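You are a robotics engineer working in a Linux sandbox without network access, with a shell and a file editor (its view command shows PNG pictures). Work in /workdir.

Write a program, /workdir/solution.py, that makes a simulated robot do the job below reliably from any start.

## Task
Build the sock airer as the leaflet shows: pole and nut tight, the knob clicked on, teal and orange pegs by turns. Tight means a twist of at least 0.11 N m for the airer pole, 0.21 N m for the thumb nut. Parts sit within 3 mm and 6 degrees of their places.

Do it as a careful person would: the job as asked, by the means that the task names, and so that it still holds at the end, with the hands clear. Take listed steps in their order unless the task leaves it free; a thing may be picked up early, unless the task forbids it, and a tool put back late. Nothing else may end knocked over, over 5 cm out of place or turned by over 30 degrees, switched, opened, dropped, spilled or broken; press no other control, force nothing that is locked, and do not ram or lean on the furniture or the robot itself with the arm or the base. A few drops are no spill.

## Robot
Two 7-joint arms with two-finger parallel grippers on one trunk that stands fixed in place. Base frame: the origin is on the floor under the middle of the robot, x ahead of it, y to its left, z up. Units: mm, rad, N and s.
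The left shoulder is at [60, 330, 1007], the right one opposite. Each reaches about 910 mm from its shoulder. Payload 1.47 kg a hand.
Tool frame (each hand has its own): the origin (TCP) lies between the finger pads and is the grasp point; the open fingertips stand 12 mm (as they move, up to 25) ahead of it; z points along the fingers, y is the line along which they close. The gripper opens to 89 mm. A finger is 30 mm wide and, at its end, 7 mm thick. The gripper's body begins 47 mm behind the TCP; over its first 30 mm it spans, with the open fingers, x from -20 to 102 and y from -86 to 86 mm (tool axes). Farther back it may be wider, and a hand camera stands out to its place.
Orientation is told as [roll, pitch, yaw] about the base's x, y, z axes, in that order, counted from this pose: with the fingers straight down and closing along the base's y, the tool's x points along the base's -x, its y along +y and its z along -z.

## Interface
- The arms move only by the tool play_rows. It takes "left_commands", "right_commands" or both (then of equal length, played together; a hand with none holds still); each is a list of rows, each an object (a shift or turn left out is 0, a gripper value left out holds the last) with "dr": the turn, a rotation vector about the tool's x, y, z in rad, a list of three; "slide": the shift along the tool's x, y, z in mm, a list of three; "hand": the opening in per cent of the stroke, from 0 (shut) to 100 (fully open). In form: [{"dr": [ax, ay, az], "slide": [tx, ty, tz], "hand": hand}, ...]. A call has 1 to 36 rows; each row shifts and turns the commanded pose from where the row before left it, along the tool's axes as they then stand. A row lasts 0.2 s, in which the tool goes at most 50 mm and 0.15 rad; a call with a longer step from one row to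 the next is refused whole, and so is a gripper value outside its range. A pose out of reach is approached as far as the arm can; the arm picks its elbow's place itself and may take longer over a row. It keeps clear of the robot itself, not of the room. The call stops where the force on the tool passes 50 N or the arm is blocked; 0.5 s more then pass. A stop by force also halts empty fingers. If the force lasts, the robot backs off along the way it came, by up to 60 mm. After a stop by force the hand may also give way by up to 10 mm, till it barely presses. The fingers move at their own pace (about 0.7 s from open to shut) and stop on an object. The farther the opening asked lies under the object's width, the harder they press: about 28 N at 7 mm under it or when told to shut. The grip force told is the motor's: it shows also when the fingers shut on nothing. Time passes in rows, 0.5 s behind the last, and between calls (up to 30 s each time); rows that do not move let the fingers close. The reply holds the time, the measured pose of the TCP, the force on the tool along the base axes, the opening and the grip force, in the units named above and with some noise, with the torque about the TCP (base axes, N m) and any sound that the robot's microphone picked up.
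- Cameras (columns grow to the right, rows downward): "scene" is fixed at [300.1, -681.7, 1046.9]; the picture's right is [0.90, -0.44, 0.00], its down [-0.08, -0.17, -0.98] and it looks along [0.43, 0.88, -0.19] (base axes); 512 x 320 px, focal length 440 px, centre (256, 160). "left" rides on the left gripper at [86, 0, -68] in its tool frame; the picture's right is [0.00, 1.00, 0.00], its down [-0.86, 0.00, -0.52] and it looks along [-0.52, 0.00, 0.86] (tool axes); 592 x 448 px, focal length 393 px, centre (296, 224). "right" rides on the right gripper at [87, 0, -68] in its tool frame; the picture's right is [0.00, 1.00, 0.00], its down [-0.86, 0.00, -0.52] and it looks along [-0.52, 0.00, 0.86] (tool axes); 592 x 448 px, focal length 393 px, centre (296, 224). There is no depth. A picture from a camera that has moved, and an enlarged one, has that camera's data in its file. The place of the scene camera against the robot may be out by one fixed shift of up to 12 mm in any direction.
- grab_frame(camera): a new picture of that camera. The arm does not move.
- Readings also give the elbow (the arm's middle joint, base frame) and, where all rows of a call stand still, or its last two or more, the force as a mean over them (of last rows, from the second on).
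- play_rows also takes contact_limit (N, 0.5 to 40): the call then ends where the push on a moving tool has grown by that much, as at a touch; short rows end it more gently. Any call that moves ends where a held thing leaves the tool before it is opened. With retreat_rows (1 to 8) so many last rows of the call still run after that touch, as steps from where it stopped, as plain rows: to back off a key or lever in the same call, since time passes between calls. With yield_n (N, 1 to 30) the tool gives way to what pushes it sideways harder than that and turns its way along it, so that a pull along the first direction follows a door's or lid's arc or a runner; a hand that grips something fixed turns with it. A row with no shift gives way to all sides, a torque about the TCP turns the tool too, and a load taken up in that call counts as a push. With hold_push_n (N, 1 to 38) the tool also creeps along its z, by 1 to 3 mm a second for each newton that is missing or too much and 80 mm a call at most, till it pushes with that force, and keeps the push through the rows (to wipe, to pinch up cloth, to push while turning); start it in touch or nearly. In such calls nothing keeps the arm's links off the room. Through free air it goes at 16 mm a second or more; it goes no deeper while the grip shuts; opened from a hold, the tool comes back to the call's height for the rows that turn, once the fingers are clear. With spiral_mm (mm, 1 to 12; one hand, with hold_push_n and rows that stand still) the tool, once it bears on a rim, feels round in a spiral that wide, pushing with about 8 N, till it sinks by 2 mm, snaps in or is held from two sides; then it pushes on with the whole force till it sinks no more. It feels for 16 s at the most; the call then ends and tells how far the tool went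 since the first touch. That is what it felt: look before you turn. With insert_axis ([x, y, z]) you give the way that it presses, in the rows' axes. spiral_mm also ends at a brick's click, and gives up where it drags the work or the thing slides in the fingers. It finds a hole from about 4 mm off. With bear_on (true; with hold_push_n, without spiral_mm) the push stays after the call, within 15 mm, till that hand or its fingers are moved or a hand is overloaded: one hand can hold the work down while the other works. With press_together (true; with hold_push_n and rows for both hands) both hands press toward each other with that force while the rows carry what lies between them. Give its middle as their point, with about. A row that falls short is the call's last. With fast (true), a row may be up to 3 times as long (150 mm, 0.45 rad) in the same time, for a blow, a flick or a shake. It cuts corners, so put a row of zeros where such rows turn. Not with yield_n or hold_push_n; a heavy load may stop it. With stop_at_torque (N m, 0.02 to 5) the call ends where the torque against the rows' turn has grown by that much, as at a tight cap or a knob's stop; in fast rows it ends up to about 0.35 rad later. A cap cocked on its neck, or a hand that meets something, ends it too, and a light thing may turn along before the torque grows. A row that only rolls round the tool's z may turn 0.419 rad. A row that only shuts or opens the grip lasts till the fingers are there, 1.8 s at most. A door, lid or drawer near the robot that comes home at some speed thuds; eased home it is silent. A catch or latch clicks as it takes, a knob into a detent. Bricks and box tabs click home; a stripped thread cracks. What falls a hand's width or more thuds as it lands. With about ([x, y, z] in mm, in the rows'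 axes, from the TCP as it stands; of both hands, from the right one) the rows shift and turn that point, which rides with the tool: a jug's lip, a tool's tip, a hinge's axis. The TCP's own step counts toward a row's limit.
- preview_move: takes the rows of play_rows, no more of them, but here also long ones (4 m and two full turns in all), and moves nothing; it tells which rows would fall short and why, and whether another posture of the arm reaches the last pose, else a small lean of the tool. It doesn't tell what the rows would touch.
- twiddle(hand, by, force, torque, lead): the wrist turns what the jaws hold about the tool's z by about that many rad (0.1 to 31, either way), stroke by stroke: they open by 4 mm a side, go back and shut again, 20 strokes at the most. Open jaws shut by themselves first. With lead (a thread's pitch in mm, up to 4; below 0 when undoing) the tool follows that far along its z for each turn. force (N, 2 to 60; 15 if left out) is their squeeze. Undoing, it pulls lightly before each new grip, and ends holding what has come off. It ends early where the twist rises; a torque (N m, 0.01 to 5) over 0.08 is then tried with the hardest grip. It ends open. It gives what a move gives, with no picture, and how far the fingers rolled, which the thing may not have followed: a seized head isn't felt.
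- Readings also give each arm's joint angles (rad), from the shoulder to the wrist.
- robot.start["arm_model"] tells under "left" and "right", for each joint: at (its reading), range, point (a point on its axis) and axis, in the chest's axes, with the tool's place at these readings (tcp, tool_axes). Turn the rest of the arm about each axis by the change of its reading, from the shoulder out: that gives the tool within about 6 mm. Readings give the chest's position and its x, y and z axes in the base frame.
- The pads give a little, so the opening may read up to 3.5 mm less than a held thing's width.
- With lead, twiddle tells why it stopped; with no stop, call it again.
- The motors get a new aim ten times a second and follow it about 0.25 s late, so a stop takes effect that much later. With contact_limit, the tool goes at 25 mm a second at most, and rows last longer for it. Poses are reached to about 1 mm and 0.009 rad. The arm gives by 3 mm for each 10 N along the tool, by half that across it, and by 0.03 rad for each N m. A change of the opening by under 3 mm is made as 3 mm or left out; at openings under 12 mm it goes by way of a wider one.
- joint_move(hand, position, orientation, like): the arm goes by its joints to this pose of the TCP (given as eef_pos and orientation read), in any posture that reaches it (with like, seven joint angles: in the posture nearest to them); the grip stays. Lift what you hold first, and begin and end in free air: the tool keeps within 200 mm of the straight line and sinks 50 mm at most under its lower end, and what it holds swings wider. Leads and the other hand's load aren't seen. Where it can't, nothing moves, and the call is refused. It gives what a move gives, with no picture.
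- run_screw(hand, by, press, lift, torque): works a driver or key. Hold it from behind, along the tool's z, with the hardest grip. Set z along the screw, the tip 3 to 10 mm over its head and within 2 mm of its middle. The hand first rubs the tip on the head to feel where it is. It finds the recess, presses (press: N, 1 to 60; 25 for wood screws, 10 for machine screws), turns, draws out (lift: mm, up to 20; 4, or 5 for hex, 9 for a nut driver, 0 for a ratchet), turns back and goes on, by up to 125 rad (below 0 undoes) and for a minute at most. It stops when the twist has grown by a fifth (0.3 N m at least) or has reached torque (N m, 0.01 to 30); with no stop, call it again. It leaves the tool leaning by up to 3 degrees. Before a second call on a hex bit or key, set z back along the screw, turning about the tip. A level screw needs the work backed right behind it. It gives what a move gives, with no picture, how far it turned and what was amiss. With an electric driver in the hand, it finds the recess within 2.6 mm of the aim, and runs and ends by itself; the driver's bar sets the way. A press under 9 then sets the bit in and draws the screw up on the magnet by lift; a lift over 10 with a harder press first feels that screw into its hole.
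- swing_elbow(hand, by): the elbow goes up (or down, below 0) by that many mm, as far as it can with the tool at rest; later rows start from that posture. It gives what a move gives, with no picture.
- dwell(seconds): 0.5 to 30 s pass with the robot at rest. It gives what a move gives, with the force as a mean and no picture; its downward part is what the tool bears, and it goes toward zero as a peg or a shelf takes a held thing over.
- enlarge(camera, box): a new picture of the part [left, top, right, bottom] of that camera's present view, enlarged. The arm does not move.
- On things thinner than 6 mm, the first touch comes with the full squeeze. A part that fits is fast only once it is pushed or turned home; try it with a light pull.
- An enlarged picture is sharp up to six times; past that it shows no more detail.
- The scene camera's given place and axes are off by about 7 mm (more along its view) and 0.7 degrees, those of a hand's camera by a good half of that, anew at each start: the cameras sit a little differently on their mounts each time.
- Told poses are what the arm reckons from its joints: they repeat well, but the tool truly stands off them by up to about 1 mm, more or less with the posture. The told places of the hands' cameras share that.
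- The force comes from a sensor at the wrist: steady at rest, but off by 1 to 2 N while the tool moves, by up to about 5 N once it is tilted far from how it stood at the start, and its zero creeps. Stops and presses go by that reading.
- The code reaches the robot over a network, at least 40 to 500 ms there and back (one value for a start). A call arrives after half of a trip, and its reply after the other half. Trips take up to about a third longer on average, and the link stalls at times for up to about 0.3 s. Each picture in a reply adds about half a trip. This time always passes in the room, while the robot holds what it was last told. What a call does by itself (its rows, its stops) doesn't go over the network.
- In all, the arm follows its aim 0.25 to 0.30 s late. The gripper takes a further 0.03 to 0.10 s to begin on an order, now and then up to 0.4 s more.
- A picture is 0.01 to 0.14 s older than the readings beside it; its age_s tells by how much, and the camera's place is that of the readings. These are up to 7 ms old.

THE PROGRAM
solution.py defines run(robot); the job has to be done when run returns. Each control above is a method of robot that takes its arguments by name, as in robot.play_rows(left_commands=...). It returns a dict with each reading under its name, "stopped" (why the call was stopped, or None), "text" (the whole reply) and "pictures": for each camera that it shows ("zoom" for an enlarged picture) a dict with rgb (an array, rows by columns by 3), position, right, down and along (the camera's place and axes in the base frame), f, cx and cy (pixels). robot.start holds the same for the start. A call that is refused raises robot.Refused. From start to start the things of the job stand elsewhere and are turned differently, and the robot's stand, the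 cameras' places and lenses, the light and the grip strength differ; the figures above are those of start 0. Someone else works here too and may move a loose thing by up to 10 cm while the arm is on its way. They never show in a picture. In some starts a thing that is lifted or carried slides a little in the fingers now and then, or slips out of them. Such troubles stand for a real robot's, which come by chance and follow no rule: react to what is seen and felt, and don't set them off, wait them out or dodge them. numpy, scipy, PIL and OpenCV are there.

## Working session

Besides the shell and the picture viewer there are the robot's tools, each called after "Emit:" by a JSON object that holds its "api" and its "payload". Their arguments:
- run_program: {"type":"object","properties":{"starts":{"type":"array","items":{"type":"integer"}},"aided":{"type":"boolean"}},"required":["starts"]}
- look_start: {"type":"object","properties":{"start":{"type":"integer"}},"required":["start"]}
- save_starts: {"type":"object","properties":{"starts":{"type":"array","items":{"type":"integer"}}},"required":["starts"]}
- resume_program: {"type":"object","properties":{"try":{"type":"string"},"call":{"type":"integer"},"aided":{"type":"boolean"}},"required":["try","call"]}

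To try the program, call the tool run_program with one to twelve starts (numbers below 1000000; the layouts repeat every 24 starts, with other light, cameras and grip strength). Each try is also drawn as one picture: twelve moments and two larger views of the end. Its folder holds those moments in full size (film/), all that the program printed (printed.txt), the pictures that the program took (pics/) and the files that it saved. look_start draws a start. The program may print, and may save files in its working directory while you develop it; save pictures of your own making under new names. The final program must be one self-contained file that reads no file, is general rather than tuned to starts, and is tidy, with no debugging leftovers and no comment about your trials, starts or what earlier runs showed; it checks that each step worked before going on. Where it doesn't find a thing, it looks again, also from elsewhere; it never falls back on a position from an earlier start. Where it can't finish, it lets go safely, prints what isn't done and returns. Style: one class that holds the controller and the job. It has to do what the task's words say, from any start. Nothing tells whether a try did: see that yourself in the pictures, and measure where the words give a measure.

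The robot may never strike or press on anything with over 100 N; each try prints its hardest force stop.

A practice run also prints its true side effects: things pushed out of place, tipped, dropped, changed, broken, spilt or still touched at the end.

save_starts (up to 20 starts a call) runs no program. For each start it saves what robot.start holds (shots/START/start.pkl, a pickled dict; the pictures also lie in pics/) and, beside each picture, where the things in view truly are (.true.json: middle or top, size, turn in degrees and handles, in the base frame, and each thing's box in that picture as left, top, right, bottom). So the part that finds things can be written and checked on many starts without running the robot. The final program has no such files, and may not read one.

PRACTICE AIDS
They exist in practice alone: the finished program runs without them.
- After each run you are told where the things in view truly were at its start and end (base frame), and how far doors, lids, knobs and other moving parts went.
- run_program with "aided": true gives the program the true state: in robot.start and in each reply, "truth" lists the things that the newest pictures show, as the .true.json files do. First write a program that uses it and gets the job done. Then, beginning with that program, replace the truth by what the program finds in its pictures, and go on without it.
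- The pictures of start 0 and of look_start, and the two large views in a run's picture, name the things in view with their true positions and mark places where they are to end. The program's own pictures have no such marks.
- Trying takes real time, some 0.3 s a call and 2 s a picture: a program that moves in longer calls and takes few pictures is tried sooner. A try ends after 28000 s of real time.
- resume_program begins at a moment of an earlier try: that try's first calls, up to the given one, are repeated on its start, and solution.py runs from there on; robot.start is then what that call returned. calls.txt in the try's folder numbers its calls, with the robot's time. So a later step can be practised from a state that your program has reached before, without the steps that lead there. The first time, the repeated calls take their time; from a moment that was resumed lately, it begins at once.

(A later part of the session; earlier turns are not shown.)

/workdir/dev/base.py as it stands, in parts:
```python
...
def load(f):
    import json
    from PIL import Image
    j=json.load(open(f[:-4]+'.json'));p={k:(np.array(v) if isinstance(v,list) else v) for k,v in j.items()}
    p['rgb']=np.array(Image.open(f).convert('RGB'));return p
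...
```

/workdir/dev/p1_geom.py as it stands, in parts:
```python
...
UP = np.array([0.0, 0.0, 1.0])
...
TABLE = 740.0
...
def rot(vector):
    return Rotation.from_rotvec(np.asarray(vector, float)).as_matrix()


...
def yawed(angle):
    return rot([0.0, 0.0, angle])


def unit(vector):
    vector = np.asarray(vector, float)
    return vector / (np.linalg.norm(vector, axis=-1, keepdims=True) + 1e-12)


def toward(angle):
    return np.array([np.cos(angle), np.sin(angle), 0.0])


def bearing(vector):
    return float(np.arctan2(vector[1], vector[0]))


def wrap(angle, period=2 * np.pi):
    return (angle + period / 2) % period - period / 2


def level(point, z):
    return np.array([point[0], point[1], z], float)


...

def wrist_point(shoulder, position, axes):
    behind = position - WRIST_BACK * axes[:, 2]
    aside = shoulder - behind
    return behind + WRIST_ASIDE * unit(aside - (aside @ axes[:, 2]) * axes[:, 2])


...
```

Emit:
{"api": "run_program", "payload": {"starts": [0,2,6,9,11,15]}}

```text
start 0: the program ran to its end; ended at 13 s after 8 calls; force stops 0; side effects: none; picture: runs/010_start0/film.png
truly, at the start (base frame, mm): airer foot middle [732.0, 185.0, 756.0], turned -97.0 degrees; bearing bush middle [795.0, -60.0, 753.0], turned -78.0 degrees; airer hub middle [614.0, -10.0, 752.0], turned -104.0 degrees; airer arm middle [555.0, 367.0, 762.0], turned -86.0 degrees; dolly peg middle [650.0, -127.0, 781.0], turned -106.0 degrees; airer arm middle [597.0, 370.0, 762.0], turned -86.0 degrees; dolly peg middle [639.0, -165.0, 781.0], turned -106.0 degrees; airer arm middle [639.0, 372.0, 762.0], turned -86.0 degrees; dolly peg middle [628.0, -204.0, 781.0], turned -106.0 degrees; airer arm middle [681.0, 375.0, 762.0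], turned -86.0 degrees; dolly peg middle [689.0, -137.0, 781.0], turned -106.0 degrees; airer arm middle [723.0, 378.0, 762.0], turned -86.0 degrees; dolly peg middle [678.0, -176.0, 781.0], turned -106.0 degrees; airer arm middle [765.0, 381.0, 762.0], turned -86.0 degrees; dolly peg middle [667.0, -214.0, 781.0], turned -106.0 degrees; clamp disc middle [781.0, 4.0, 753.0], turned -78.0 degrees
truly, at the end (base frame, mm): airer foot middle [732.0, 185.0, 756.0], turned -97.0 degrees; bearing bush middle [795.0, -60.0, 753.0], turned -78.0 degrees; airer hub middle [614.0, -10.0, 752.0], turned -104.0 degrees; airer arm middle [555.0, 367.0, 762.0], turned -86.0 degrees; dolly peg middle [650.0, -127.0, 781.0], turned -106.0 degrees; airer arm middle [597.0, 370.0, 762.0], turned -86.0 degrees; dolly peg middle [639.0, -165.0, 781.0], turned -106.0 degrees; airer arm middle [639.0, 372.0, 762.0], turned -86.0 degrees; dolly peg middle [628.0, -204.0, 781.0], turned -106.0 degrees; airer arm middle [681.0, 375.0, 762.0], turned -86.0 degrees; dolly peg middle [689.0, -137.0, 781.0], turned -106.0 degrees; airer arm middle [723.0, 378.0, 762.0], turned -86.0 degrees; dolly peg middle [678.0, -176.0, 781.0], turned -106.0 degrees; airer arm middle [765.0, 381.0, 762.0], turned -86.0 degrees; dolly peg middle [667.0, -214.0, 781.0], turned -106.0 degrees; clamp disc middle [781.0, 4.0, 753.0], turned -78.0 degrees
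   q [-0.084, -0.159, 0.042, 2.171, 0.044, 0.585, -0.07]
   q [0.656, 0.098, -0.173, 1.906, -0.264, 0.578, 0.469]

start 2: the program ran to its end; ended at 13 s after 8 calls; force stops 0; side effects: none; picture: runs/010_start2/film.png
truly, at the start (base frame, mm): airer foot middle [762.0, 229.0, 756.0], turned -56.0 degrees; bearing bush middle [825.0, -53.0, 753.0], turned -75.0 degrees; airer hub middle [618.0, 45.0, 752.0], turned -58.0 degrees; airer arm middle [547.0, 449.0, 762.0], turned -90.0 degrees; dolly peg middle [678.0, -131.0, 781.0], turned -80.0 degrees; airer arm middle [588.0, 449.0, 762.0], turned -90.0 degrees; dolly peg middle [685.0, -170.0, 781.0], turned -80.0 degrees; airer arm middle [630.0, 449.0, 762.0], turned -90.0 degrees; dolly peg middle [692.0, -210.0, 781.0], turned -80.0 degrees; airer arm middle [672.0, 448.0, 762.0], turned -90.0 degrees; dolly peg middle [717.0, -124.0, 781.0], turned -80.0 degrees; airer arm middle [714.0, 448.0, 762.0], turned -90.0 degrees; dolly peg middle [724.0, -163.0, 781.0], turned -80.0 degrees; airer arm middle [756.0, 448.0, 762.0], turned -90.0 degrees; dolly peg middle [731.0, -202.0, 781.0], turned -80.0 degrees; clamp disc middle [809.0, 10.0, 753.0], turned -75.0 degrees
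truly, at the end (base frame, mm): airer foot middle [762.0, 229.0, 756.0], turned -56.0 degrees; bearing bush middle [825.0, -53.0, 753.0], turned -75.0 degrees; airer hub middle [618.0, 45.0, 752.0], turned -58.0 degrees; airer arm middle [547.0, 449.0, 762.0], turned -90.0 degrees; dolly peg middle [678.0, -131.0, 781.0], turned -80.0 degrees; airer arm middle [588.0, 449.0, 762.0], turned -90.0 degrees; dolly peg middle [685.0, -170.0, 781.0], turned -80.0 degrees; airer arm middle [630.0, 449.0, 762.0], turned -90.0 degrees; dolly peg middle [692.0, -210.0, 781.0], turned -80.0 degrees; airer arm middle [672.0, 448.0, 762.0], turned -90.0 degrees; dolly peg middle [717.0, -124.0, 781.0], turned -80.0 degrees; airer arm middle [714.0, 448.0, 762.0], turned -90.0 degrees; dolly peg middle [724.0, -163.0, 781.0], turned -80.0 degrees; airer arm middle [756.0, 448.0, 762.0], turned -90.0 degrees; dolly peg middle [731.0, -202.0, 781.0], turned -80.0 degrees; clamp disc middle [809.0, 10.0, 753.0], turned -75.0 degrees
   q [-0.106, -0.157, 0.061, 2.169, 0.061, 0.588, -0.084]
   q [0.684, 0.096, -0.202, 1.911, -0.264, 0.574, 0.471]

start 6: the program ran to its end; ended at 12 s after 8 calls; force stops 0; side effects: none; picture: runs/010_start6/film.png
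truly, at the start (base frame, mm): airer foot middle [731.0, 236.0, 756.0], turned -85.0 degrees; bearing bush middle [855.0, -92.0, 753.0], turned -80.0 degrees; airer hub middle [659.0, -6.0, 752.0], turned -122.0 degrees; airer arm middle [585.0, 486.0, 762.0], turned -78.0 degrees; dolly peg middle [666.0, -128.0, 781.0], turned -87.0 degrees; airer arm middle [626.0, 494.0, 762.0], turned -78.0 degrees; dolly peg middle [667.0, -168.0, 781.0], turned -87.0 degrees; airer arm middle [667.0, 503.0, 762.0], turned -78.0 degrees; dolly peg middle [669.0, -208.0, 781.0], turned -87.0 degrees; airer arm middle [709.0, 511.0, 762.0], turned -78.0 degrees; dolly peg middle [706.0, -126.0, 781.0], turned -87.0 degrees; airer arm middle [750.0, 520.0, 762.0], turned -78.0 degrees; dolly peg middle [707.0, -166.0, 781.0], turned -87.0 degrees; airer arm middle [791.0, 528.0, 762.0], turned -78.0 degrees; dolly peg middle [709.0, -206.0, 781.0], turned -87.0 degrees; clamp disc middle [843.0, -28.0, 753.0], turned -80.0 degrees
truly, at the end (base frame, mm): airer foot middle [731.0, 236.0, 756.0], turned -85.0 degrees; bearing bush middle [855.0, -92.0, 753.0], turned -80.0 degrees; airer hub middle [659.0, -6.0, 752.0], turned -122.0 degrees; airer arm middle [585.0, 486.0, 762.0], turned -78.0 degrees; dolly peg middle [666.0, -128.0, 781.0], turned -87.0 degrees; airer arm middle [626.0, 494.0, 762.0], turned -78.0 degrees; dolly peg middle [667.0, -168.0, 781.0], turned -87.0 degrees; airer arm middle [667.0, 503.0, 762.0], turned -78.0 degrees; dolly peg middle [669.0, -208.0, 781.0], turned -87.0 degrees; airer arm middle [709.0, 511.0, 762.0], turned -78.0 degrees; dolly peg middle [706.0, -126.0, 781.0], turned -87.0 degrees; airer arm middle [750.0, 520.0, 762.0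], turned -78.0 degrees; dolly peg middle [707.0, -166.0, 781.0], turned -87.0 degrees; airer arm middle [791.0, 528.0, 762.0], turned -78.0 degrees; dolly peg middle [709.0, -206.0, 781.0], turned -87.0 degrees; clamp disc middle [843.0, -28.0, 753.0], turned -80.0 degrees
   q [-0.117, -0.157, 0.072, 2.166, 0.063, 0.593, -0.084]
   q [0.651, 0.096, -0.164, 1.908, -0.274, 0.576, 0.482]

start 9: the program ran to its end; ended at 14 s after 8 calls; force stops 0; side effects: none; picture: runs/010_start9/film.png
truly, at the start (base frame, mm): airer foot middle [715.0, 234.0, 756.0], turned -76.0 degrees; bearing bush middle [828.0, 17.0, 753.0], turned -81.0 degrees; airer hub middle [594.0, 45.0, 752.0], turned -95.0 degrees; airer arm middle [575.0, 432.0, 762.0], turned -91.0 degrees; dolly peg middle [634.0, -130.0, 781.0], turned -61.0 degrees; airer arm middle [617.0, 432.0, 762.0], turned -91.0 degrees; dolly peg middle [653.0, -165.0, 781.0], turned -61.0 degrees; airer arm middle [659.0, 431.0, 762.0], turned -91.0 degrees; dolly peg middle [672.0, -200.0, 781.0], turned -61.0 degrees; airer arm middle [701.0, 430.0, 762.0], turned -91.0 degrees; dolly peg middle [669.0, -111.0, 781.0], turned -61.0 degrees; airer arm middle [743.0, 430.0, 762.0], turned -91.0 degrees; dolly peg middle [688.0, -146.0, 781.0], turned -61.0 degrees; airer arm middle [785.0, 429.0, 762.0], turned -91.0 degrees; dolly peg middle [708.0, -181.0, 781.0], turned -61.0 degrees; clamp disc middle [818.0, 81.0, 753.0], turned -81.0 degrees
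truly, at the end (base frame, mm): airer foot middle [715.0, 234.0, 756.0], turned -76.0 degrees; bearing bush middle [828.0, 17.0, 753.0], turned -81.0 degrees; airer hub middle [594.0, 45.0, 752.0], turned -95.0 degrees; airer arm middle [575.0, 432.0, 762.0], turned -91.0 degrees; dolly peg middle [634.0, -130.0, 781.0], turned -61.0 degrees; airer arm middle [617.0, 432.0, 762.0], turned -91.0 degrees; dolly peg middle [653.0, -165.0, 781.0], turned -61.0 degrees; airer arm middle [659.0, 431.0, 762.0], turned -91.0 degrees; dolly peg middle [672.0, -200.0, 781.0], turned -61.0 degrees; airer arm middle [701.0, 430.0, 762.0], turned -91.0 degrees; dolly peg middle [669.0, -111.0, 781.0], turned -61.0 degrees; airer arm middle [743.0, 430.0, 762.0], turned -91.0 degrees; dolly peg middle [688.0, -146.0, 781.0], turned -61.0 degrees; airer arm middle [785.0, 429.0, 762.0], turned -91.0 degrees; dolly peg middle [708.0, -181.0, 781.0], turned -61.0 degrees; clamp disc middle [818.0, 81.0, 753.0], turned -81.0 degrees
   q [-0.082, -0.159, 0.037, 2.169, 0.059, 0.59, -0.084]
   q [0.648, 0.096, -0.164, 1.909, -0.267, 0.576, 0.468]

start 11: the program ran to its end; ended at 13 s after 8 calls; force stops 0; side effects: none; picture: runs/010_start11/film.png
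truly, at the start (base frame, mm): airer foot middle [753.0, 167.0, 756.0], turned -56.0 degrees; bearing bush middle [819.0, -58.0, 753.0], turned -100.0 degrees; airer hub middle [631.0, -17.0, 752.0], turned -63.0 degrees; airer arm middle [532.0, 341.0, 762.0], turned -83.0 degrees; dolly peg middle [688.0, -101.0, 781.0], turned -119.0 degrees; airer arm middle [574.0, 346.0, 762.0], turned -83.0 degrees; dolly peg middle [669.0, -136.0, 781.0], turned -119.0 degrees; airer arm middle [616.0, 352.0, 762.0], turned -83.0 degrees; dolly peg middle [650.0, -171.0, 781.0], turned -119.0 degrees; airer arm middle [657.0, 357.0, 762.0], turned -83.0 degrees; dolly peg middle [723.0, -120.0, 781.0], turned -119.0 degrees; airer arm middle [699.0, 362.0, 762.0], turned -83.0 degrees; dolly peg middle [704.0, -155.0, 781.0], turned -119.0 degrees; airer arm middle [741.0, 368.0, 762.0], turned -83.0 degrees; dolly peg middle [685.0, -190.0, 781.0], turned -119.0 degrees; clamp disc middle [831.0, 6.0, 753.0], turned -100.0 degrees
truly, at the end (base frame, mm): airer foot middle [753.0, 167.0, 756.0], turned -56.0 degrees; bearing bush middle [819.0, -58.0, 753.0], turned -100.0 degrees; airer hub middle [631.0, -17.0, 752.0], turned -63.0 degrees; airer arm middle [532.0, 341.0, 762.0], turned -83.0 degrees; dolly peg middle [688.0, -101.0, 781.0], turned -119.0 degrees; airer arm middle [574.0, 346.0, 762.0], turned -83.0 degrees; dolly peg middle [669.0, -136.0, 781.0], turned -119.0 degrees; airer arm middle [616.0, 352.0, 762.0], turned -83.0 degrees; dolly peg middle [650.0, -171.0, 781.0], turned -119.0 degrees; airer arm middle [657.0, 357.0, 762.0], turned -83.0 degrees; dolly peg middle [723.0, -120.0, 781.0], turned -119.0 degrees; airer arm middle [699.0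, 362.0, 762.0], turned -83.0 degrees; dolly peg middle [704.0, -155.0, 781.0], turned -119.0 degrees; airer arm middle [741.0, 368.0, 762.0], turned -83.0 degrees; dolly peg middle [685.0, -190.0, 781.0], turned -119.0 degrees; clamp disc middle [831.0, 6.0, 753.0], turned -100.0 degrees
   q [-0.059, -0.159, 0.016, 2.168, 0.049, 0.59, -0.077]
   q [0.684, 0.098, -0.202, 1.909, -0.265, 0.574, 0.473]

start 15: the program ran to its end; ended at 13 s after 8 calls; force stops 0; side effects: none; picture: runs/010_start15/film.png
truly, at the start (base frame, mm): airer foot middle [744.0, 175.0, 756.0], turned -73.0 degrees; bearing bush middle [794.0, -44.0, 753.0], turned -78.0 degrees; airer hub middle [649.0, 30.0, 752.0], turned -102.0 degrees; airer arm middle [576.0, 514.0, 762.0], turned -97.0 degrees; dolly peg middle [645.0, -141.0, 781.0], turned -99.0 degrees; airer arm middle [618.0, 509.0, 762.0], turned -97.0 degrees; dolly peg middle [639.0, -181.0, 781.0], turned -99.0 degrees; airer arm middle [659.0, 504.0, 762.0], turned -97.0 degrees; dolly peg middle [632.0, -220.0, 781.0], turned -99.0 degrees; airer arm middle [701.0, 499.0, 762.0], turned -97.0 degrees; dolly peg middle [685.0, -148.0, 781.0], turned -99.0 degrees; airer arm middle [743.0, 494.0, 762.0], turned -97.0 degrees; dolly peg middle [678.0, -187.0, 781.0], turned -99.0 degrees; airer arm middle [784.0, 488.0, 762.0], turned -97.0 degrees; dolly peg middle [672.0, -226.0, 781.0], turned -99.0 degrees; clamp disc middle [781.0, 20.0, 753.0], turned -78.0 degrees
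truly, at the end (base frame, mm): airer foot middle [744.0, 175.0, 756.0], turned -73.0 degrees; bearing bush middle [794.0, -44.0, 753.0], turned -78.0 degrees; airer hub middle [649.0, 30.0, 752.0], turned -102.0 degrees; airer arm middle [576.0, 514.0, 762.0], turned -97.0 degrees; dolly peg middle [645.0, -141.0, 781.0], turned -99.0 degrees; airer arm middle [618.0, 509.0, 762.0], turned -97.0 degrees; dolly peg middle [639.0, -181.0, 781.0], turned -99.0 degrees; airer arm middle [659.0, 504.0, 762.0], turned -97.0 degrees; dolly peg middle [632.0, -220.0, 781.0], turned -99.0 degrees; airer arm middle [701.0, 499.0, 762.0], turned -97.0 degrees; dolly peg middle [685.0, -148.0, 781.0], turned -99.0 degrees; airer arm middle [743.0, 494.0, 762.0], turned -97.0 degrees; dolly peg middle [678.0, -187.0, 781.0], turned -99.0 degrees; airer arm middle [784.0, 488.0, 762.0], turned -97.0 degrees; dolly peg middle [672.0, -226.0, 781.0], turned -99.0 degrees; clamp disc middle [781.0, 20.0, 753.0], turned -78.0 degrees
   q [-0.12, -0.161, 0.075, 2.173, 0.061, 0.583, -0.084]
   q [0.775, 0.096, -0.295, 1.915, -0.25, 0.567, 0.457]
```

```bash
cd /workdir; ls runs
```

```text
003_start4
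004_start4
005_start4
006_start4
007_start4
008_start4
009_start4
010_start0
010_start11
010_start15
010_start2
010_start6
010_start9
```

```bash
cd /workdir
cat > /tmp/o.py <<'E'
import pickle,cv2,numpy as np
from PIL import Image
rows=[]
for s in (2,6,11,15):
    L=pickle.load(open(f'/workdir/runs/010_start{s}/sv.pkl','rb'))
    rows.append(np.hstack([cv2.resize(p['rgb'],(385,291),interpolation=cv2.INTER_AREA) for p in L]))
Image.fromarray(np.vstack(rows)).save('/tmp/a.png')
E
python3 /tmp/o.py
```

```text
(no output)
```

View /tmp/a.png

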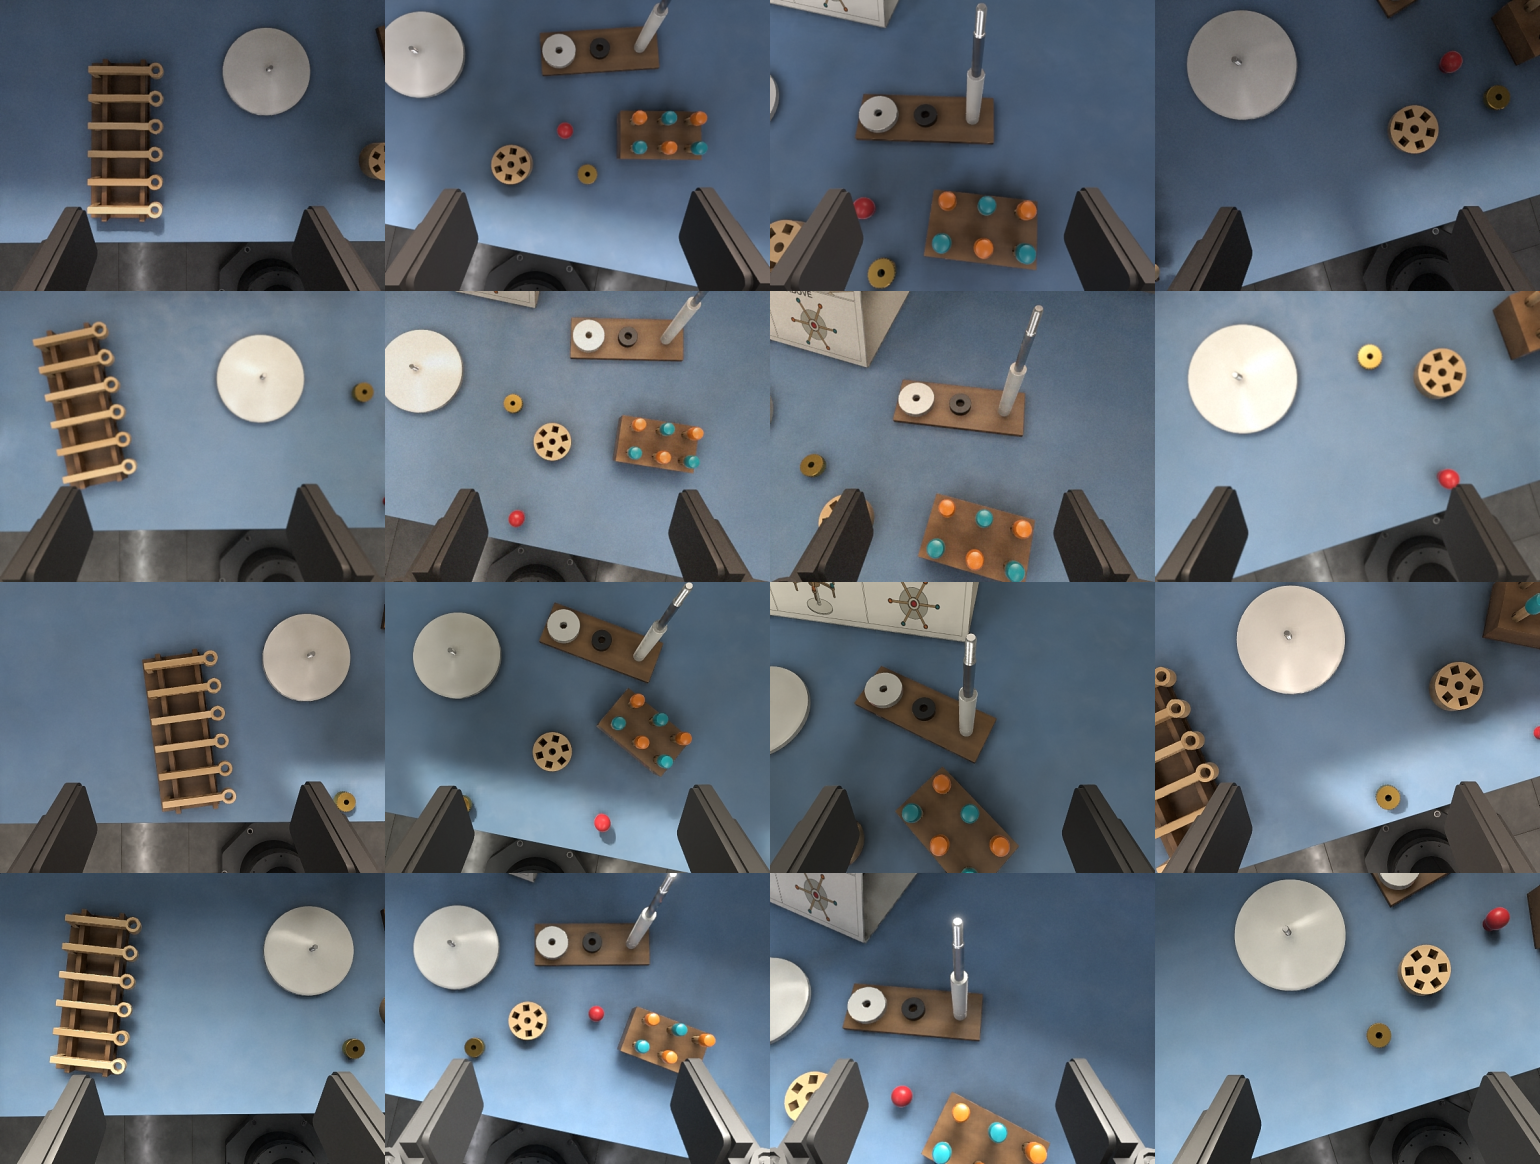

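```bash
cd /workdir; cat > dev/p2_vision.py <<'E'

# ---------------------------------------------------------------- the parts
# A part's origin is the middle of its lowest face (an arm's: the tip of its tenon), z points up.
# An outline is a table of edge samples: point, tangent, outward normal, and the sign of the
# brightness step along the normal (0 where either may occur).

def circle(radius, z, count, sign=0, x=0.0):
    a = (np.arange(count) + 0.5) * 2 * np.pi / count
    c, s, o = np.cos(a), np.sin(a), np.zeros(count)
    return np.c_[x + radius * c, radius * s, o + z, -s, c, o, c, s, o, o + sign]


def segment(a, b, normal, count, sign=0):
    a, b = np.array(a, float), np.array(b, float)
    along = np.linspace(0, 1, count)[:, None]
    return np.c_[a + along * (b - a), np.tile(np.r_[unit(b - a), normal, sign], (count, 1))]


def placed(outline, axes, origin=0.0):
    return np.c_[outline[:, :3] @ axes.T + origin, outline[:, 3:6] @ axes.T, outline[:, 6:9] @ axes.T, outline[:, 9]]


def turned_outline(part, eye):
    """The silhouette of a turned part, and its marked creases, as seen from the point eye."""
    radii, heights = np.array(part.profile, float).T
    rims = [circle(r, z, int(np.clip(5 * r, 28, 90))) for r, z in part.profile + part.bore]
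    distance = np.hypot(eye[0], eye[1])
    for (r0, z0), (r1, z1) in zip(part.profile, part.profile[1:]):
        if z1 - z0 > 4 and r0 == r1 and distance > r0:
            for side in (-1, 1):
                out = toward(bearing(eye) + side * np.arccos(r0 / distance))
                rims.append(segment(r0 * out + (z0 + 1) * UP, r0 * out + (z1 - 1) * UP, out, int((z1 - z0) / 3) + 2))
    creases = [circle(r, z, int(np.clip(5 * r, 28, 90)), sign) for r, z, sign in part.creases]
    is_rim = np.arange(sum(map(len, rims + creases))) < sum(map(len, rims))
    outline = np.vstack(rims + creases)
    points = outline[:, :3]
    steps = np.geomspace(0.3, 1.2 * max(heights[-1], 2 * radii.max()), 40)
    hole = max([r for r, _ in part.bore], default=-1.0)

    def pierces(way):
        probe = points[:, None] + way * unit(eye - points)[:, None] * steps[:, None]
        r, z = np.hypot(probe[..., 0], probe[..., 1]), probe[..., 2]
        body = (r < np.interp(z, heights, radii) - 0.02) & (z > 0.02) & (z < heights[-1] - 0.02)
        if part.bore:
            body &= (r > hole + 0.02) & ((r > hole + 1) | ((z > part.bore[0][1]) & (z < part.bore[-1][1])))
        return body.any(axis=1)

    return outline[~pierces(1) & ~(is_rim & pierces(-1))]


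def ball(radius, z, above, below=-90):
    return [(radius * np.cos(a), z + radius * np.sin(a)) for a in np.radians(np.linspace(below, above, 12))]


def socket_outline():
    half, inset = SOCKET / 2, SOCKET / 2 - 1.2
    sides = [segment((s * half, -inset, 0), (s * half, inset, 0), (s, 0, 0), 4, 1) for s in (-1, 1)]
    sides += [segment((-inset, s * half, 0), (inset, s * half, 0), (0, s, 0), 4, 1) for s in (-1, 1)]
    return placed(np.vstack(sides), np.eye(3), np.array([SOCKET_RADIUS, 0, HUB_HEIGHT]))


def hub_outline(sockets=range(6)):
    rims = [circle(29.5, HUB_HEIGHT, 60), circle(5.5, HUB_HEIGHT, 16, 1)]
    return np.vstack(rims + [placed(socket_outline(), yawed(k * np.pi / 3)) for k in sockets])


def arm_top_outline():
    eye = circle(11.0, ARM_HEIGHT, 40, x=ARM_LENGTH)
    edges = [segment((-3, 5 * s, ARM_HEIGHT), (82, 5 * s, ARM_HEIGHT), (0, s, 0), 24) for s in (-1, 1)]
    edges.append(segment((-5, -3.5, ARM_HEIGHT), (-5, 3.5, ARM_HEIGHT), (-1, 0, 0), 8))
    return np.vstack(edges + [eye[eye[:, 0] > ARM_LENGTH - 8], circle(EYE_RIM, ARM_HEIGHT, 24, x=ARM_LENGTH)])


def spots(radius, z, count=8):
    return circle(radius, z, count)[:, :3]


def describe(rest, colour, paint, template, profile=(), bore=(), creases=(), period=0.0):
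    return SimpleNamespace(rest=rest, colour=colour, paint=paint, template=template, period=period,
                           profile=list(profile), bore=list(bore), creases=list(creases))


SOCKET, SOCKET_RADIUS, HUB_HEIGHT = 10.5, 20.0, 24.0
ARM_LENGTH, ARM_HEIGHT, TENON, EYE_RIM = 95.0, 30.0, 18.0, 6.8
PEG = dict(profile=[(4.0, 0), (5.5, 3), (5.5, 53), (7.4, 53.01), (8.6, 58), (9, 64), (8.6, 69), (7.4, 73.5)],
           creases=[(7.4, 73.5, 0)], paint=spots(4, 73.5), template=circle(9, 66, 24))
PARTS = {
    "foot": describe(TABLE, "white", spots(50, 10, 12), circle(70, 8, 60),
                     [(70, 0), (70, 8), (9, 18), (4, 18.01), (4, 31), (3, 32)]),
    "pole": describe(748.0, "white", np.array([[0, 0, z] for z in range(15, 100, 12)], float),
                     np.vstack([segment((0, r * s, a), (0, r * s, b), (0, s, 0), n) for s in (-1, 1)
                                for r, a, b, n in ((9, 4, 100, 16), (5, 125, 158, 4))]
                               + [circle(9, 0, 24)[[0, 1, 2, 3, 4, 19, 20, 21, 22, 23]]]),
                     [(9, 0), (9, 104), (5, 104.01), (5, 159.3), (4, 160), (4, 185), (3, 186)],
                     creases=[(3, 186, 0)]),
    "bush": describe(748.0, "dark", spots(11, 10), np.vstack([circle(16, 9.5, 36), circle(6, 10, 8)]),
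                     [(15.5, 0), (16, 0.5), (16, 9.5), (15.5, 10)], [(5.5, 1), (5.5, 9)]),
    "disc": describe(748.0, "white", spots(16, 10), np.vstack([circle(26, 9.5, 36), circle(5.7, 9, 12)]),
                     [(25.2, 0), (26, 0.8), (26, 9.2), (25.2, 10)], [(5.5, 1), (5.5, 9)]),
    "hub": describe(TABLE, "wood", spots(11, 24), hub_outline()[::2],
                    [(29.5, 0), (29.5, 24)], period=np.pi / 3),
    "nut": describe(TABLE, "brass", spots(9, 14), np.vstack([circle(14.6, 14, 28), circle(4.2, 14, 12)]),
                    [(14.6, 0), (14.6, 13.2), (13.8, 14)], creases=[(4.2, 14, 1)]),
    "knob": describe(TABLE, "red", spots(7, 20), circle(12.3, 20, 28),
                     [(8.5, 0), (8.5, 11.3)] + ball(12, 20, 85, -44)),
    "arm": describe(747.0, "wood", np.array([[x, 0, ARM_HEIGHT] for x in range(0, 85, 12)], float),
                    arm_top_outline()[::2], period=2 * np.pi),
    "teal peg": describe(744.0, "teal", **PEG),
    "orange peg": describe(744.0, "orange", **PEG),
}


# ---------------------------------------------------------------- pictures

def make_view(picture, mount):
    """A picture with its camera; mount is the camera's true shift and turn from the told place."""
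    u, _, vt = np.linalg.svd(np.array([picture["right"], picture["down"], picture["along"]], float).T)
    axes = u @ vt
    return SimpleNamespace(image=cv2.GaussianBlur(np.asarray(picture["rgb"], np.float32), (0, 0), 0.8),
                           position=np.asarray(picture["position"], float) + axes @ mount[:3],
                           axes=axes @ rot(mount[3:]), focal=float(picture["f"]),
                           centre=np.array([picture["cx"], picture["cy"]], float), maps={})


def project(view, points):
    local = (np.asarray(points, float) - view.position) @ view.axes
    return view.centre + view.focal * local[..., :2] / np.maximum(local[..., 2:], 1e-3)


def on_level(view, pixels, z):
    flat = (np.asarray(pixels, float) - view.centre) / view.focal
    sight = np.concatenate([flat, np.ones_like(flat[..., :1])], axis=-1) @ view.axes.T
    return view.position + sight * (z - view.position[2]) / sight[..., 2:]


def in_picture(view, pixels, margin=3.0):
    height, width = view.image.shape[:2]
    return np.all((pixels > margin) & (pixels < [width - margin, height - margin]), axis=-1)


def pixel_size(view, point):
    """Millimetres a pixel at that point."""
    return float((np.asarray(point) - view.position) @ view.axes[:, 2]) / view.focal


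def sample(image, pixels):
    shape, count = pixels.shape[:-1], pixels.size // 2
    grid = np.zeros((count // 1000 + 1, 1000, 2), np.float32)
    grid.reshape(-1, 2)[:count] = np.clip(pixels.reshape(-1, 2) - 0.5, -9, 9999)
    values = cv2.remap(image, grid, None, cv2.INTER_LINEAR, borderMode=cv2.BORDER_CONSTANT)
    return values.reshape((-1,) + image.shape[2:])[:count].reshape(shape + image.shape[2:])


def colour_map(view, colour):
    """How well each pixel fits a named colour, from 0 to 1."""
    if colour not in view.maps:
        def over(values, low, high):
            return np.clip((values - low) / (high - low), 0, 1)

        logs = np.log(view.image + 6)
        red, blue, green = logs[..., 0] - logs[..., 1], logs[..., 2] - logs[..., 1], view.image[..., 1]
        neutral = over(np.abs(red), 0.24, 0.15) * over(blue, 0.17, 0.09) * over(blue, -0.3, -0.2)
        view.maps[colour] = np.asarray({
            "white": lambda: neutral * over(green, 55, 80),
            "dark": lambda: over(np.abs(red), 0.3, 0.18) * over(np.abs(blue), 0.3, 0.18) * over(green, 150, 110),
            "wood": lambda: over(red - blue, 0.1, 0.22) * over(red, 0.48, 0.38) * over(green, 45, 70),
            "brass": lambda: np.maximum(over(blue, -0.2, -0.4) * over(red, 0.48, 0.36),
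                                        over(green, 170, 210) * over(blue, 0.08, 0.02) * over(red, 0.3, 0.2)),
            "red": lambda: over(red, 0.35, 0.6) * over(blue, -0.3, -0.15),
            "orange": lambda: over(red + over(green, 150, 230) * 0.3, 0.3, 0.45) * over(blue, -0.3, -0.5),
            "teal": lambda: over(red, -0.3, -0.5) * over(blue, 0.24, 0.14),
            "table": lambda: over(blue - red, 0.1, 0.2) * over(blue, 0.04, 0.1),
        }[colour](), np.float32)
    return view.maps[colour]


def direction_map(view, blur):
    """Edge directions as doubled angles, of length near 1 on clear edges and near 0 elsewhere."""
    key = round(blur, 1)
    if key not in view.maps:
        logs = cv2.GaussianBlur(np.log(view.image + 10), (0, 0), blur)
        gx, gy = (cv2.Sobel(logs, cv2.CV_32F, *order, scale=(blur + 0.8) / 8) for order in ((1, 0), (0, 1)))
        xx, yy, xy = (gx * gx).sum(2), (gy * gy).sum(2), (gx * gy).sum(2)
        view.maps[key] = np.dstack([xx - yy, 2 * xy]) / (xx + yy + 0.07 ** 2)[..., None]
    return view.maps[key]


def match(view, template, places, yaws, step):
    """How well the template's edges are seen at each place and yaw."""
    field = direction_map(view, max(0.6, 0.55 * step / pixel_size(view, places.mean(0) + template[:, :3].mean(0))))
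    scores = []
    for start in range(0, len(places), 4000):
        c, s = (f(yaws[start:start + 4000])[:, None] for f in (np.cos, np.sin))

        def pixels(p):
            turned = np.stack([c * p[:, 0] - s * p[:, 1], s * p[:, 0] + c * p[:, 1], p[:, 2] + 0 * c], axis=-1)
            return project(view, turned + places[start:start + 4000, None])

        at = pixels(template[:, :3])
        t = unit(pixels(template[:, :3] + 0.1 * template[:, 3:6]) - at)
        seen = sample(field, at)
        scores.append(np.mean(seen[..., 0] * (t[..., 1] ** 2 - t[..., 0] ** 2) - seen[..., 1] * 2 * t[..., 0] * t[..., 1], 1))
    return np.concatenate(scores)


def grid_around(centre, half, step):
    half = np.broadcast_to(half, 2)
    x, y = np.meshgrid(*(np.arange(-np.floor(h / step), np.floor(h / step) + 0.5) * step for h in half))
    return np.asarray(centre, float) + np.c_[x.ravel(), y.ravel(), np.zeros(x.size)]


def spot(view, kind, centre, half, step=2.0, yaws=None, least=0.4):
    """Upright parts of that kind around centre and at its height, best first, as (score, place, yaw)."""
    part = PARTS[kind]
    places = grid_around(centre, half, step)
    colour = colour_map(view, part.colour)
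    places = places[sample(colour, project(view, places + part.paint[0] * (UP if part.period > 6 else 1))) > 0.3]
    if kind == "arm":
        eye = ARM_LENGTH * np.array([[np.cos(a), np.sin(a), 0] for a in yaws])
        angles, places = np.tile(yaws, len(places)), np.repeat(places, len(yaws), axis=0)
        along = np.tile(eye, (len(places) // len(yaws), 1))[:, None] * np.linspace(0, 0.85, 8)[:, None]
        painted = sample(colour, project(view, places[:, None] + along + ARM_HEIGHT * UP)).mean(1)
    else:
        painted = sample(colour, project(view, places[:, None] + part.paint)).mean(1)
        angles = np.arctan2(*(view.position - places).T[1::-1])
    keep = painted > (0.8 if kind == "arm" else 0.55)
    places, angles, painted = places[keep], angles[keep], painted[keep]
    if kind == "hub":
        yaws = np.arange(0, part.period, 0.07) if yaws is None else yaws
        angles, places, painted = np.tile(yaws, len(places)), np.repeat(places, len(yaws), 0), np.repeat(painted, len(yaws))
    if not len(places):
        return []
    scores = match(view, part.template, places, angles, step) * np.minimum(painted + 0.2, 1)
    found = []
    while scores.max() >= least and len(found) < 8:
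        best = int(scores.argmax())
        found.append((float(scores[best]), places[best], float(angles[best])))
        scores = np.where(np.linalg.norm(places - places[best], axis=1) < 17, -1, scores)
    return found


def find_edges(view, outline, reach):
    """For each sample of an outline, the picture's edge within reach (mm) of it."""
    points = outline[:, :3]
    at = project(view, points)
    along = unit(project(view, points + 0.05 * outline[:, 3:6]) - at)
    across = np.c_[along[:, 1], -along[:, 0]]
    across *= np.where(np.sum(across * (project(view, points + 0.05 * outline[:, 6:9]) - at), 1) < 0, -1, 1)[:, None]
    size = ((points - view.position) @ view.axes[:, 2]) / view.focal
    span = max(2.5, reach / np.median(size))
    offsets = np.arange(-np.ceil(span) - 4, np.ceil(span) + 4.1, 0.5)
    lines = at[:, None] + across[:, None] * offsets[:, None]
    profile = np.mean([sample(view.image, lines + k * along[:, None]) for k in (-1.5, 0, 1.5)], axis=0)
    slope = 2 * gaussian_filter1d(profile, 1.6, axis=1, order=1)
    strength = np.linalg.norm(slope, axis=2) / np.sqrt(3) * (outline[:, 9:] * slope.sum(2) >= 0)
    peak = (strength >= np.roll(strength, 1, 1)) & (strength >= np.roll(strength, -1, 1)) & (np.abs(offsets) <= span)
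    best = np.clip((strength * peak * (1 - 0.6 * (offsets / span) ** 2)).argmax(1), 1, len(offsets) - 2)
    rows = np.arange(len(best))
    a, b, c = (strength[rows, best + k] for k in (-1, 0, 1))
    offset = offsets[best] + 0.5 * np.clip(0.5 * (a - c) / np.minimum(a - 2 * b + c, -1e-6), -1, 1)
    pixels = at + across * offset[:, None]
    inside = in_picture(view, at) & in_picture(view, pixels, 5)
    clear = inside & peak[rows, best] & (b > 1.0 + 0.012 * profile[rows, best].mean(1))
    return SimpleNamespace(pixels=pixels, across=across, size=size, inside=inside, clear=clear)


def edge_errors(view, points, edges):
    return (np.sum((project(view, points) - edges.pixels) * edges.across, 1) * edges.size)[edges.clear]


def solve(errors, spread, tolerance, start=None, rounds=4):
    """Robust least squares for unknowns that are expected within spread of zero (0: fixed)."""
    spread = np.asarray(spread, float)
    free = np.flatnonzero(spread)
    x = np.zeros(len(spread)) if start is None else start.copy()
    for _ in range(rounds):
        r = errors(x)
        if not len(r):
            break
        jacobian = np.stack([(errors(x + 1e-4 * spread * (np.arange(len(x)) == i)) - r) / 1e-4 for i in free], 1)
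        weight = 1 / (1 + (r / tolerance) ** 2) ** 2 / 0.2 ** 2
        normal = jacobian.T @ (jacobian * weight[:, None]) + np.eye(len(free))
        x[free] -= spread[free] * np.linalg.solve(normal, jacobian.T @ (weight * r) + x[free] / spread[free])
    return x


def outline_of(kind):
    """The function that gives a part's outline from the camera's place in the part's axes."""
    if kind == "hub":
        return lambda eye: hub_outline()
    if kind == "arm":
        return lambda eye: arm_top_outline()
    return lambda eye: turned_outline(PARTS[kind], eye)


def fit(view, outline_from, place, axes, spread, reach=2.5, pivot=None, hidden=None):
    """Moves a part's outline onto the picture's edges. spread: how far it may shift and turn (base axes)."""
    pivot = place if pivot is None else pivot

    def pose(x):
        turn = rot(x[3:])
        return pivot + turn @ (place - pivot) + x[:3], turn @ axes

    x = np.zeros(6)
    for scale in (1.0, 0.55, 0.3, 0.18):
        p, r = pose(x)
        outline = outline_from(r.T @ (view.position - p))
        if hidden is not None:
            outline = outline[~hidden(view, outline[:, :3] @ r.T + p)]
        if len(outline) < 8:
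            return SimpleNamespace(place=place, axes=axes, support=0.0)
        edges = find_edges(view, placed(outline, r, p), reach * scale)

        def errors(y):
            q, s = pose(y)
            return edge_errors(view, outline[:, :3] @ s.T + q, edges)

        x = solve(errors, spread, max(0.6 * reach * scale, 0.8 * np.median(edges.size)), x)
    close = np.abs(errors(x)) < max(0.3, 0.7 * np.median(edges.size))
    p, r = pose(x)
    return SimpleNamespace(place=p, axes=r, support=close.sum() / max(edges.inside.sum(), 0.6 * len(outline)),
                           outline=outline, edges=edges)


def fit_mount(sightings, top):
    """A camera's true shift and turn, from fits of the hub in pictures that were taken as told."""
    first = sightings[0][1]
    yaws = [bearing(found.axes[:, 0]) for _, found in sightings]
    yaws = [yaw - wrap(yaw - yaws[0], np.pi / 3) for yaw in yaws]

    def errors(x):
        return np.concatenate([
            edge_errors(SimpleNamespace(position=view.position + view.axes @ x[:3], axes=view.axes @ rot(x[3:6]),
                                        focal=view.focal, centre=view.centre),
                        found.outline[:, :3] @ yawed(yaw + x[9]).T + level(first.place, top) + x[6:9], found.edges)
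            for (view, found), yaw in zip(sightings, yaws)])

    spread = [8, 8, 15, 0.02, 0.02, 0.02, 20, 20, 0.1, 0.1]
    x = None
    for tolerance in (30, 3, 0.5):
        x = solve(errors, spread, tolerance, x)
    return x[:6], float(np.percentile(np.abs(errors(x)), 85))

E
cat > /tmp/o.py <<'E'
import sys,pickle,time
exec(open('/workdir/dev/p1_geom.py').read()+open('/workdir/dev/p2_vision.py').read())
np.set_printoptions(precision=2,suppress=True,linewidth=200)
for s in (0,2,6,9,11,15):
    L=pickle.load(open(f'/workdir/runs/010_start{s}/sv.pkl','rb'))
    print('start',s)
    V=[make_view(p,np.zeros(6)) for p in L]
    for kind in PARTS:
        t=time.time();o=''
        for v in V[:3]:
            r=spot(v,kind,[690,150,PARTS[kind].rest],(220,480),yaws=np.radians(np.arange(-135,-44,2.5)) if kind=='arm' else None,least=.25)
            o+=' | '+' '.join(f"{a:.2f}" + (f"({p[0]:.0f},{p[1]:.0f})" if i<1 else '') for i,(a,p,y) in enumerate(r))
        print(f'  {kind:10s} {time.time()-t:.1f}s',o)
E
python3 /tmp/o.py
```

```text
start 0
  foot       0.4s  | 0.97(730,182) | 0.97(726,190) 0.27 | 
  pole       0.3s  | 0.72(640,334) 0.40 0.38 0.32 0.31 0.31 0.29 0.29 | 0.85(804,-120) 0.56 0.36 0.33 0.31 0.30 0.30 0.29 | 0.84(806,-120) 0.45 0.43 0.40 0.35 0.29 0.28 0.28
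  bush       0.5s  | 0.41(660,340) 0.39 0.35 0.34 0.33 0.27 0.27 0.27 | 0.77(790,-56) 0.29 0.29 0.29 0.28 0.28 0.26 0.26 | 0.89(790,-56) 0.27 0.26 0.26 0.26
  disc       0.3s  |  | 0.98(776,8) 0.32 | 0.97(776,6) 0.28
  hub        1.3s  |  | 0.80(608,-8) 0.32 | 
  nut        0.1s  | 0.87(574,86) 0.51 0.46 0.46 0.43 0.43 0.41 0.41 | 0.90(570,92) 0.50 0.40 0.40 0.36 0.35 0.34 0.33 | 0.34(688,-130) 0.31 0.27 0.27 0.25 0.25
  knob       0.0s  |  | 0.93(528,26) | 
  arm        0.9s  | 0.92(674,426) 0.92 0.92 0.91 0.91 0.90 0.55 0.53 | 0.35(732,20) 0.35 0.34 0.31 0.30 0.29 0.28 0.28 | 0.41(738,8) 0.37 0.37 0.32 0.31 0.30 0.29 0.28
  teal peg   0.0s  |  | 0.94(646,-124) 0.84 0.62 | 0.95(674,-174) 0.83
  orange peg 0.0s  |  | 0.80(636,-164) 0.79 0.65 | 0.88(684,-136) 0.30
start 2
  foot       0.1s  | 0.97(760,232) | 0.66(768,238) 0.32 0.27 | 
  pole       0.1s  | 0.36(760,294) 0.35 0.30 0.26 | 0.83(850,-114) 0.56 0.35 0.26 | 0.95(848,-114) 0.63 0.39
  bush       0.7s  | 0.32(512,410) 0.29 0.29 0.28 0.27 0.27 0.26 0.25 | 0.86(834,-50) 0.32 0.30 0.29 0.26 0.26 0.25 | 0.86(832,-48) 0.25 0.25
  disc       0.1s  |  | 0.97(816,14) 0.34 | 0.95(814,16)
  hub        0.4s  |  | 0.83(622,50) 0.34 0.28 0.26 | 0.33(620,50)
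  nut        0.1s  | 0.59(538,410) 0.43 | 0.95(630,-70) 0.35 0.27 | 0.93(626,-70)
  knob       0.0s  |  | 0.96(690,-22) | 0.82(688,-24)
  arm        0.4s  | 0.94(544,502) 0.93 0.92 0.90 0.90 0.89 0.40 0.37 | 0.32(792,-44) 0.31 0.27 | 0.35(664,-128)
  teal peg   0.0s  |  | 0.88(682,-130) 0.80 0.64 | 0.93(680,-130) 0.92 0.85
  orange peg 0.0s  |  | 0.84(724,-124) 0.72 0.65 | 0.86(720,-122) 0.86 0.82
start 6
  foot       0.8s  | 0.97(732,240) | 0.74(728,230) 0.28 | 
  pole       0.7s  | 0.37(670,250) 0.37 0.34 0.29 0.28 0.28 0.27 0.26 | 0.79(860,-156) 0.51 0.50 0.41 0.37 0.37 0.30 0.28 | 0.82(862,-156) 0.56 0.42 0.28 0.25
  bush       0.4s  | 0.29(476,264) | 0.69(848,-92) 0.35 0.29 0.29 0.28 0.27 0.25 | 0.68(850,-94) 0.30 0.30 0.29 0.27 0.27 0.26 0.25
  disc       0.7s  | 0.32(710,80) | 0.98(836,-30) 0.35 0.26 0.26 | 0.98(838,-32) 0.30 0.28 0.28
  hub        2.1s  |  | 0.88(656,-8) 0.27 0.26 | 
  nut        0.1s  | 0.90(710,78) 0.56 0.45 0.45 0.42 0.41 0.41 0.37 | 0.93(704,68) 0.37 0.32 0.31 0.30 0.28 0.28 0.27 | 0.90(706,64) 0.28
  knob       0.0s  |  | 0.96(528,22) | 
  arm        1.4s  | 0.93(656,556) 0.93 0.92 0.91 0.91 0.88 0.53 0.52 | 0.41(794,-14) 0.37 0.33 0.31 0.30 0.30 0.28 0.28 | 0.41(798,-26) 0.38 0.34 0.33 0.32 0.31 0.31 0.31
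  teal peg   0.0s  |  | 0.92(662,-128) 0.82 0.69 | 0.89(664,-128) 0.73 0.71
  orange peg 0.0s  | 0.37(712,520) | 0.76(664,-168) 0.52 0.51 | 0.87(666,-168) 0.84 0.77
start 9
  foot       0.2s  | 0.98(718,236) | 0.70(718,236) 0.27 | 
  pole       0.2s  | 0.38(726,298) 0.37 0.35 0.31 0.31 0.30 0.29 0.27 | 0.81(840,-46) 0.47 0.29 | 0.93(842,-44) 0.61 0.53 0.29
  bush       0.8s  | 0.33(682,400) 0.32 0.32 0.31 0.31 0.30 0.29 0.28 | 0.84(828,18) 0.32 0.27 0.27 0.26 | 0.88(830,20) 0.29 0.28 0.26 0.25
  disc       0.2s  | 0.96(820,84) 0.27 | 0.96(820,84) | 0.97(820,84)
  hub        1.0s  | 0.32(598,68) | 0.88(596,48) 0.29 | 
  nut        0.1s  | 0.91(688,104) 0.39 0.37 0.36 0.35 0.31 0.31 0.31 | 0.89(690,104) 0.54 0.45 0.44 0.39 0.37 0.37 0.33 | 0.65(690,104) 0.33 0.31 0.30 0.25
  knob       0.0s  |  | 0.96(696,14) | 0.52(696,14)
  arm        0.6s  | 0.93(744,482) 0.93 0.93 0.92 0.92 0.89 0.35 0.35 | 0.37(596,-250) 0.36 0.34 0.31 0.29 0.26 | 
  teal peg   0.1s  |  | 0.87(690,-144) 0.86 0.61 | 0.94(690,-144) 0.84 0.37
  orange peg 0.0s  |  | 0.88(672,-108) 0.78 0.68 | 0.93(710,-180) 0.85 0.68
start 11
  foot       0.2s  | 0.98(752,166) | 0.93(750,172) 0.31 0.25 | 
  pole       0.2s  | 0.33(640,308) 0.30 0.30 0.28 0.28 | 0.93(806,-120) 0.59 0.32 0.31 0.30 0.29 0.28 0.26 | 0.93(806,-120) 0.41 0.38 0.35
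  bush       0.8s  | 0.37(552,308) 0.35 0.33 0.33 0.33 0.30 0.27 0.26 | 0.90(818,-56) 0.32 0.31 0.30 0.28 0.26 0.25 | 0.88(816,-56) 0.27
  disc       0.2s  |  | 0.96(828,10) | 0.97(826,10)
  hub        0.8s  |  | 0.83(626,-14) 0.26 0.26 0.25 | 
  nut        0.1s  | 0.93(520,106) 0.46 0.42 0.38 0.34 0.32 | 0.53(626,-14) 0.37 0.35 0.34 0.34 0.32 0.32 0.25 | 0.31(822,-142) 0.26
  knob       0.0s  |  | 0.94(534,-112) | 
  arm        0.6s  | 0.96(648,406) 0.95 0.95 0.93 0.92 0.92 0.45 0.37 | 0.36(676,-96) 0.35 0.29 0.27 0.26 | 
  teal peg   0.0s  |  | 0.92(686,-100) 0.87 0.84 | 0.95(700,-156) 0.90
  orange peg 0.0s  |  | 0.84(666,-136) 0.83 0.70 | 0.90(662,-136) 0.88 0.85
start 15
  foot       0.1s  | 0.88(750,164) 0.31 | 0.98(748,174) 0.31 | 
  pole       0.2s  | 0.32(476,412) 0.30 0.29 0.27 0.27 0.27 0.26 0.26 | 0.85(816,-108) 0.56 0.54 0.35 0.32 0.29 0.28 0.28 | 0.90(814,-106) 0.50 0.42 0.38 0.34 0.34 0.25
  bush       0.4s  | 0.37(476,178) 0.33 0.31 0.29 0.28 0.28 0.26 0.26 | 0.76(798,-44) 0.35 0.34 0.31 0.29 0.27 0.26 0.26 | 0.83(800,-42) 0.36 0.33 0.26 0.25
  disc       0.1s  | 0.30(594,96) | 0.98(784,20) 0.25 | 0.97(786,20) 0.28
  hub        1.3s  |  | 0.84(654,30) 0.34 0.25 | 0.42(654,30)
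  nut        0.1s  | 0.89(592,92) 0.49 0.49 0.43 0.35 0.31 0.31 0.30 | 0.93(594,106) 0.53 0.45 0.45 0.41 0.39 0.38 0.38 | 0.46(672,42) 0.44 0.42 0.37 0.34 0.28 0.26
  knob       0.0s  |  | 0.94(686,-72) | 0.94(686,-74)
  arm        0.7s  | 0.90(794,536) 0.89 0.89 0.89 0.88 0.87 0.48 0.48 | 0.39(744,30) 0.39 0.37 0.35 0.33 0.32 0.31 0.31 | 0.41(748,20) 0.38 0.34 0.33 0.31 0.30 0.30 0.28
  teal peg   0.1s  |  | 0.87(650,-142) 0.81 | 0.92(682,-186) 0.81
  orange peg 0.0s  | 0.37(606,508) 0.35 0.32 0.30 | 0.76(644,-182) 0.62 0.60 | 0.66(676,-224) 0.64
```

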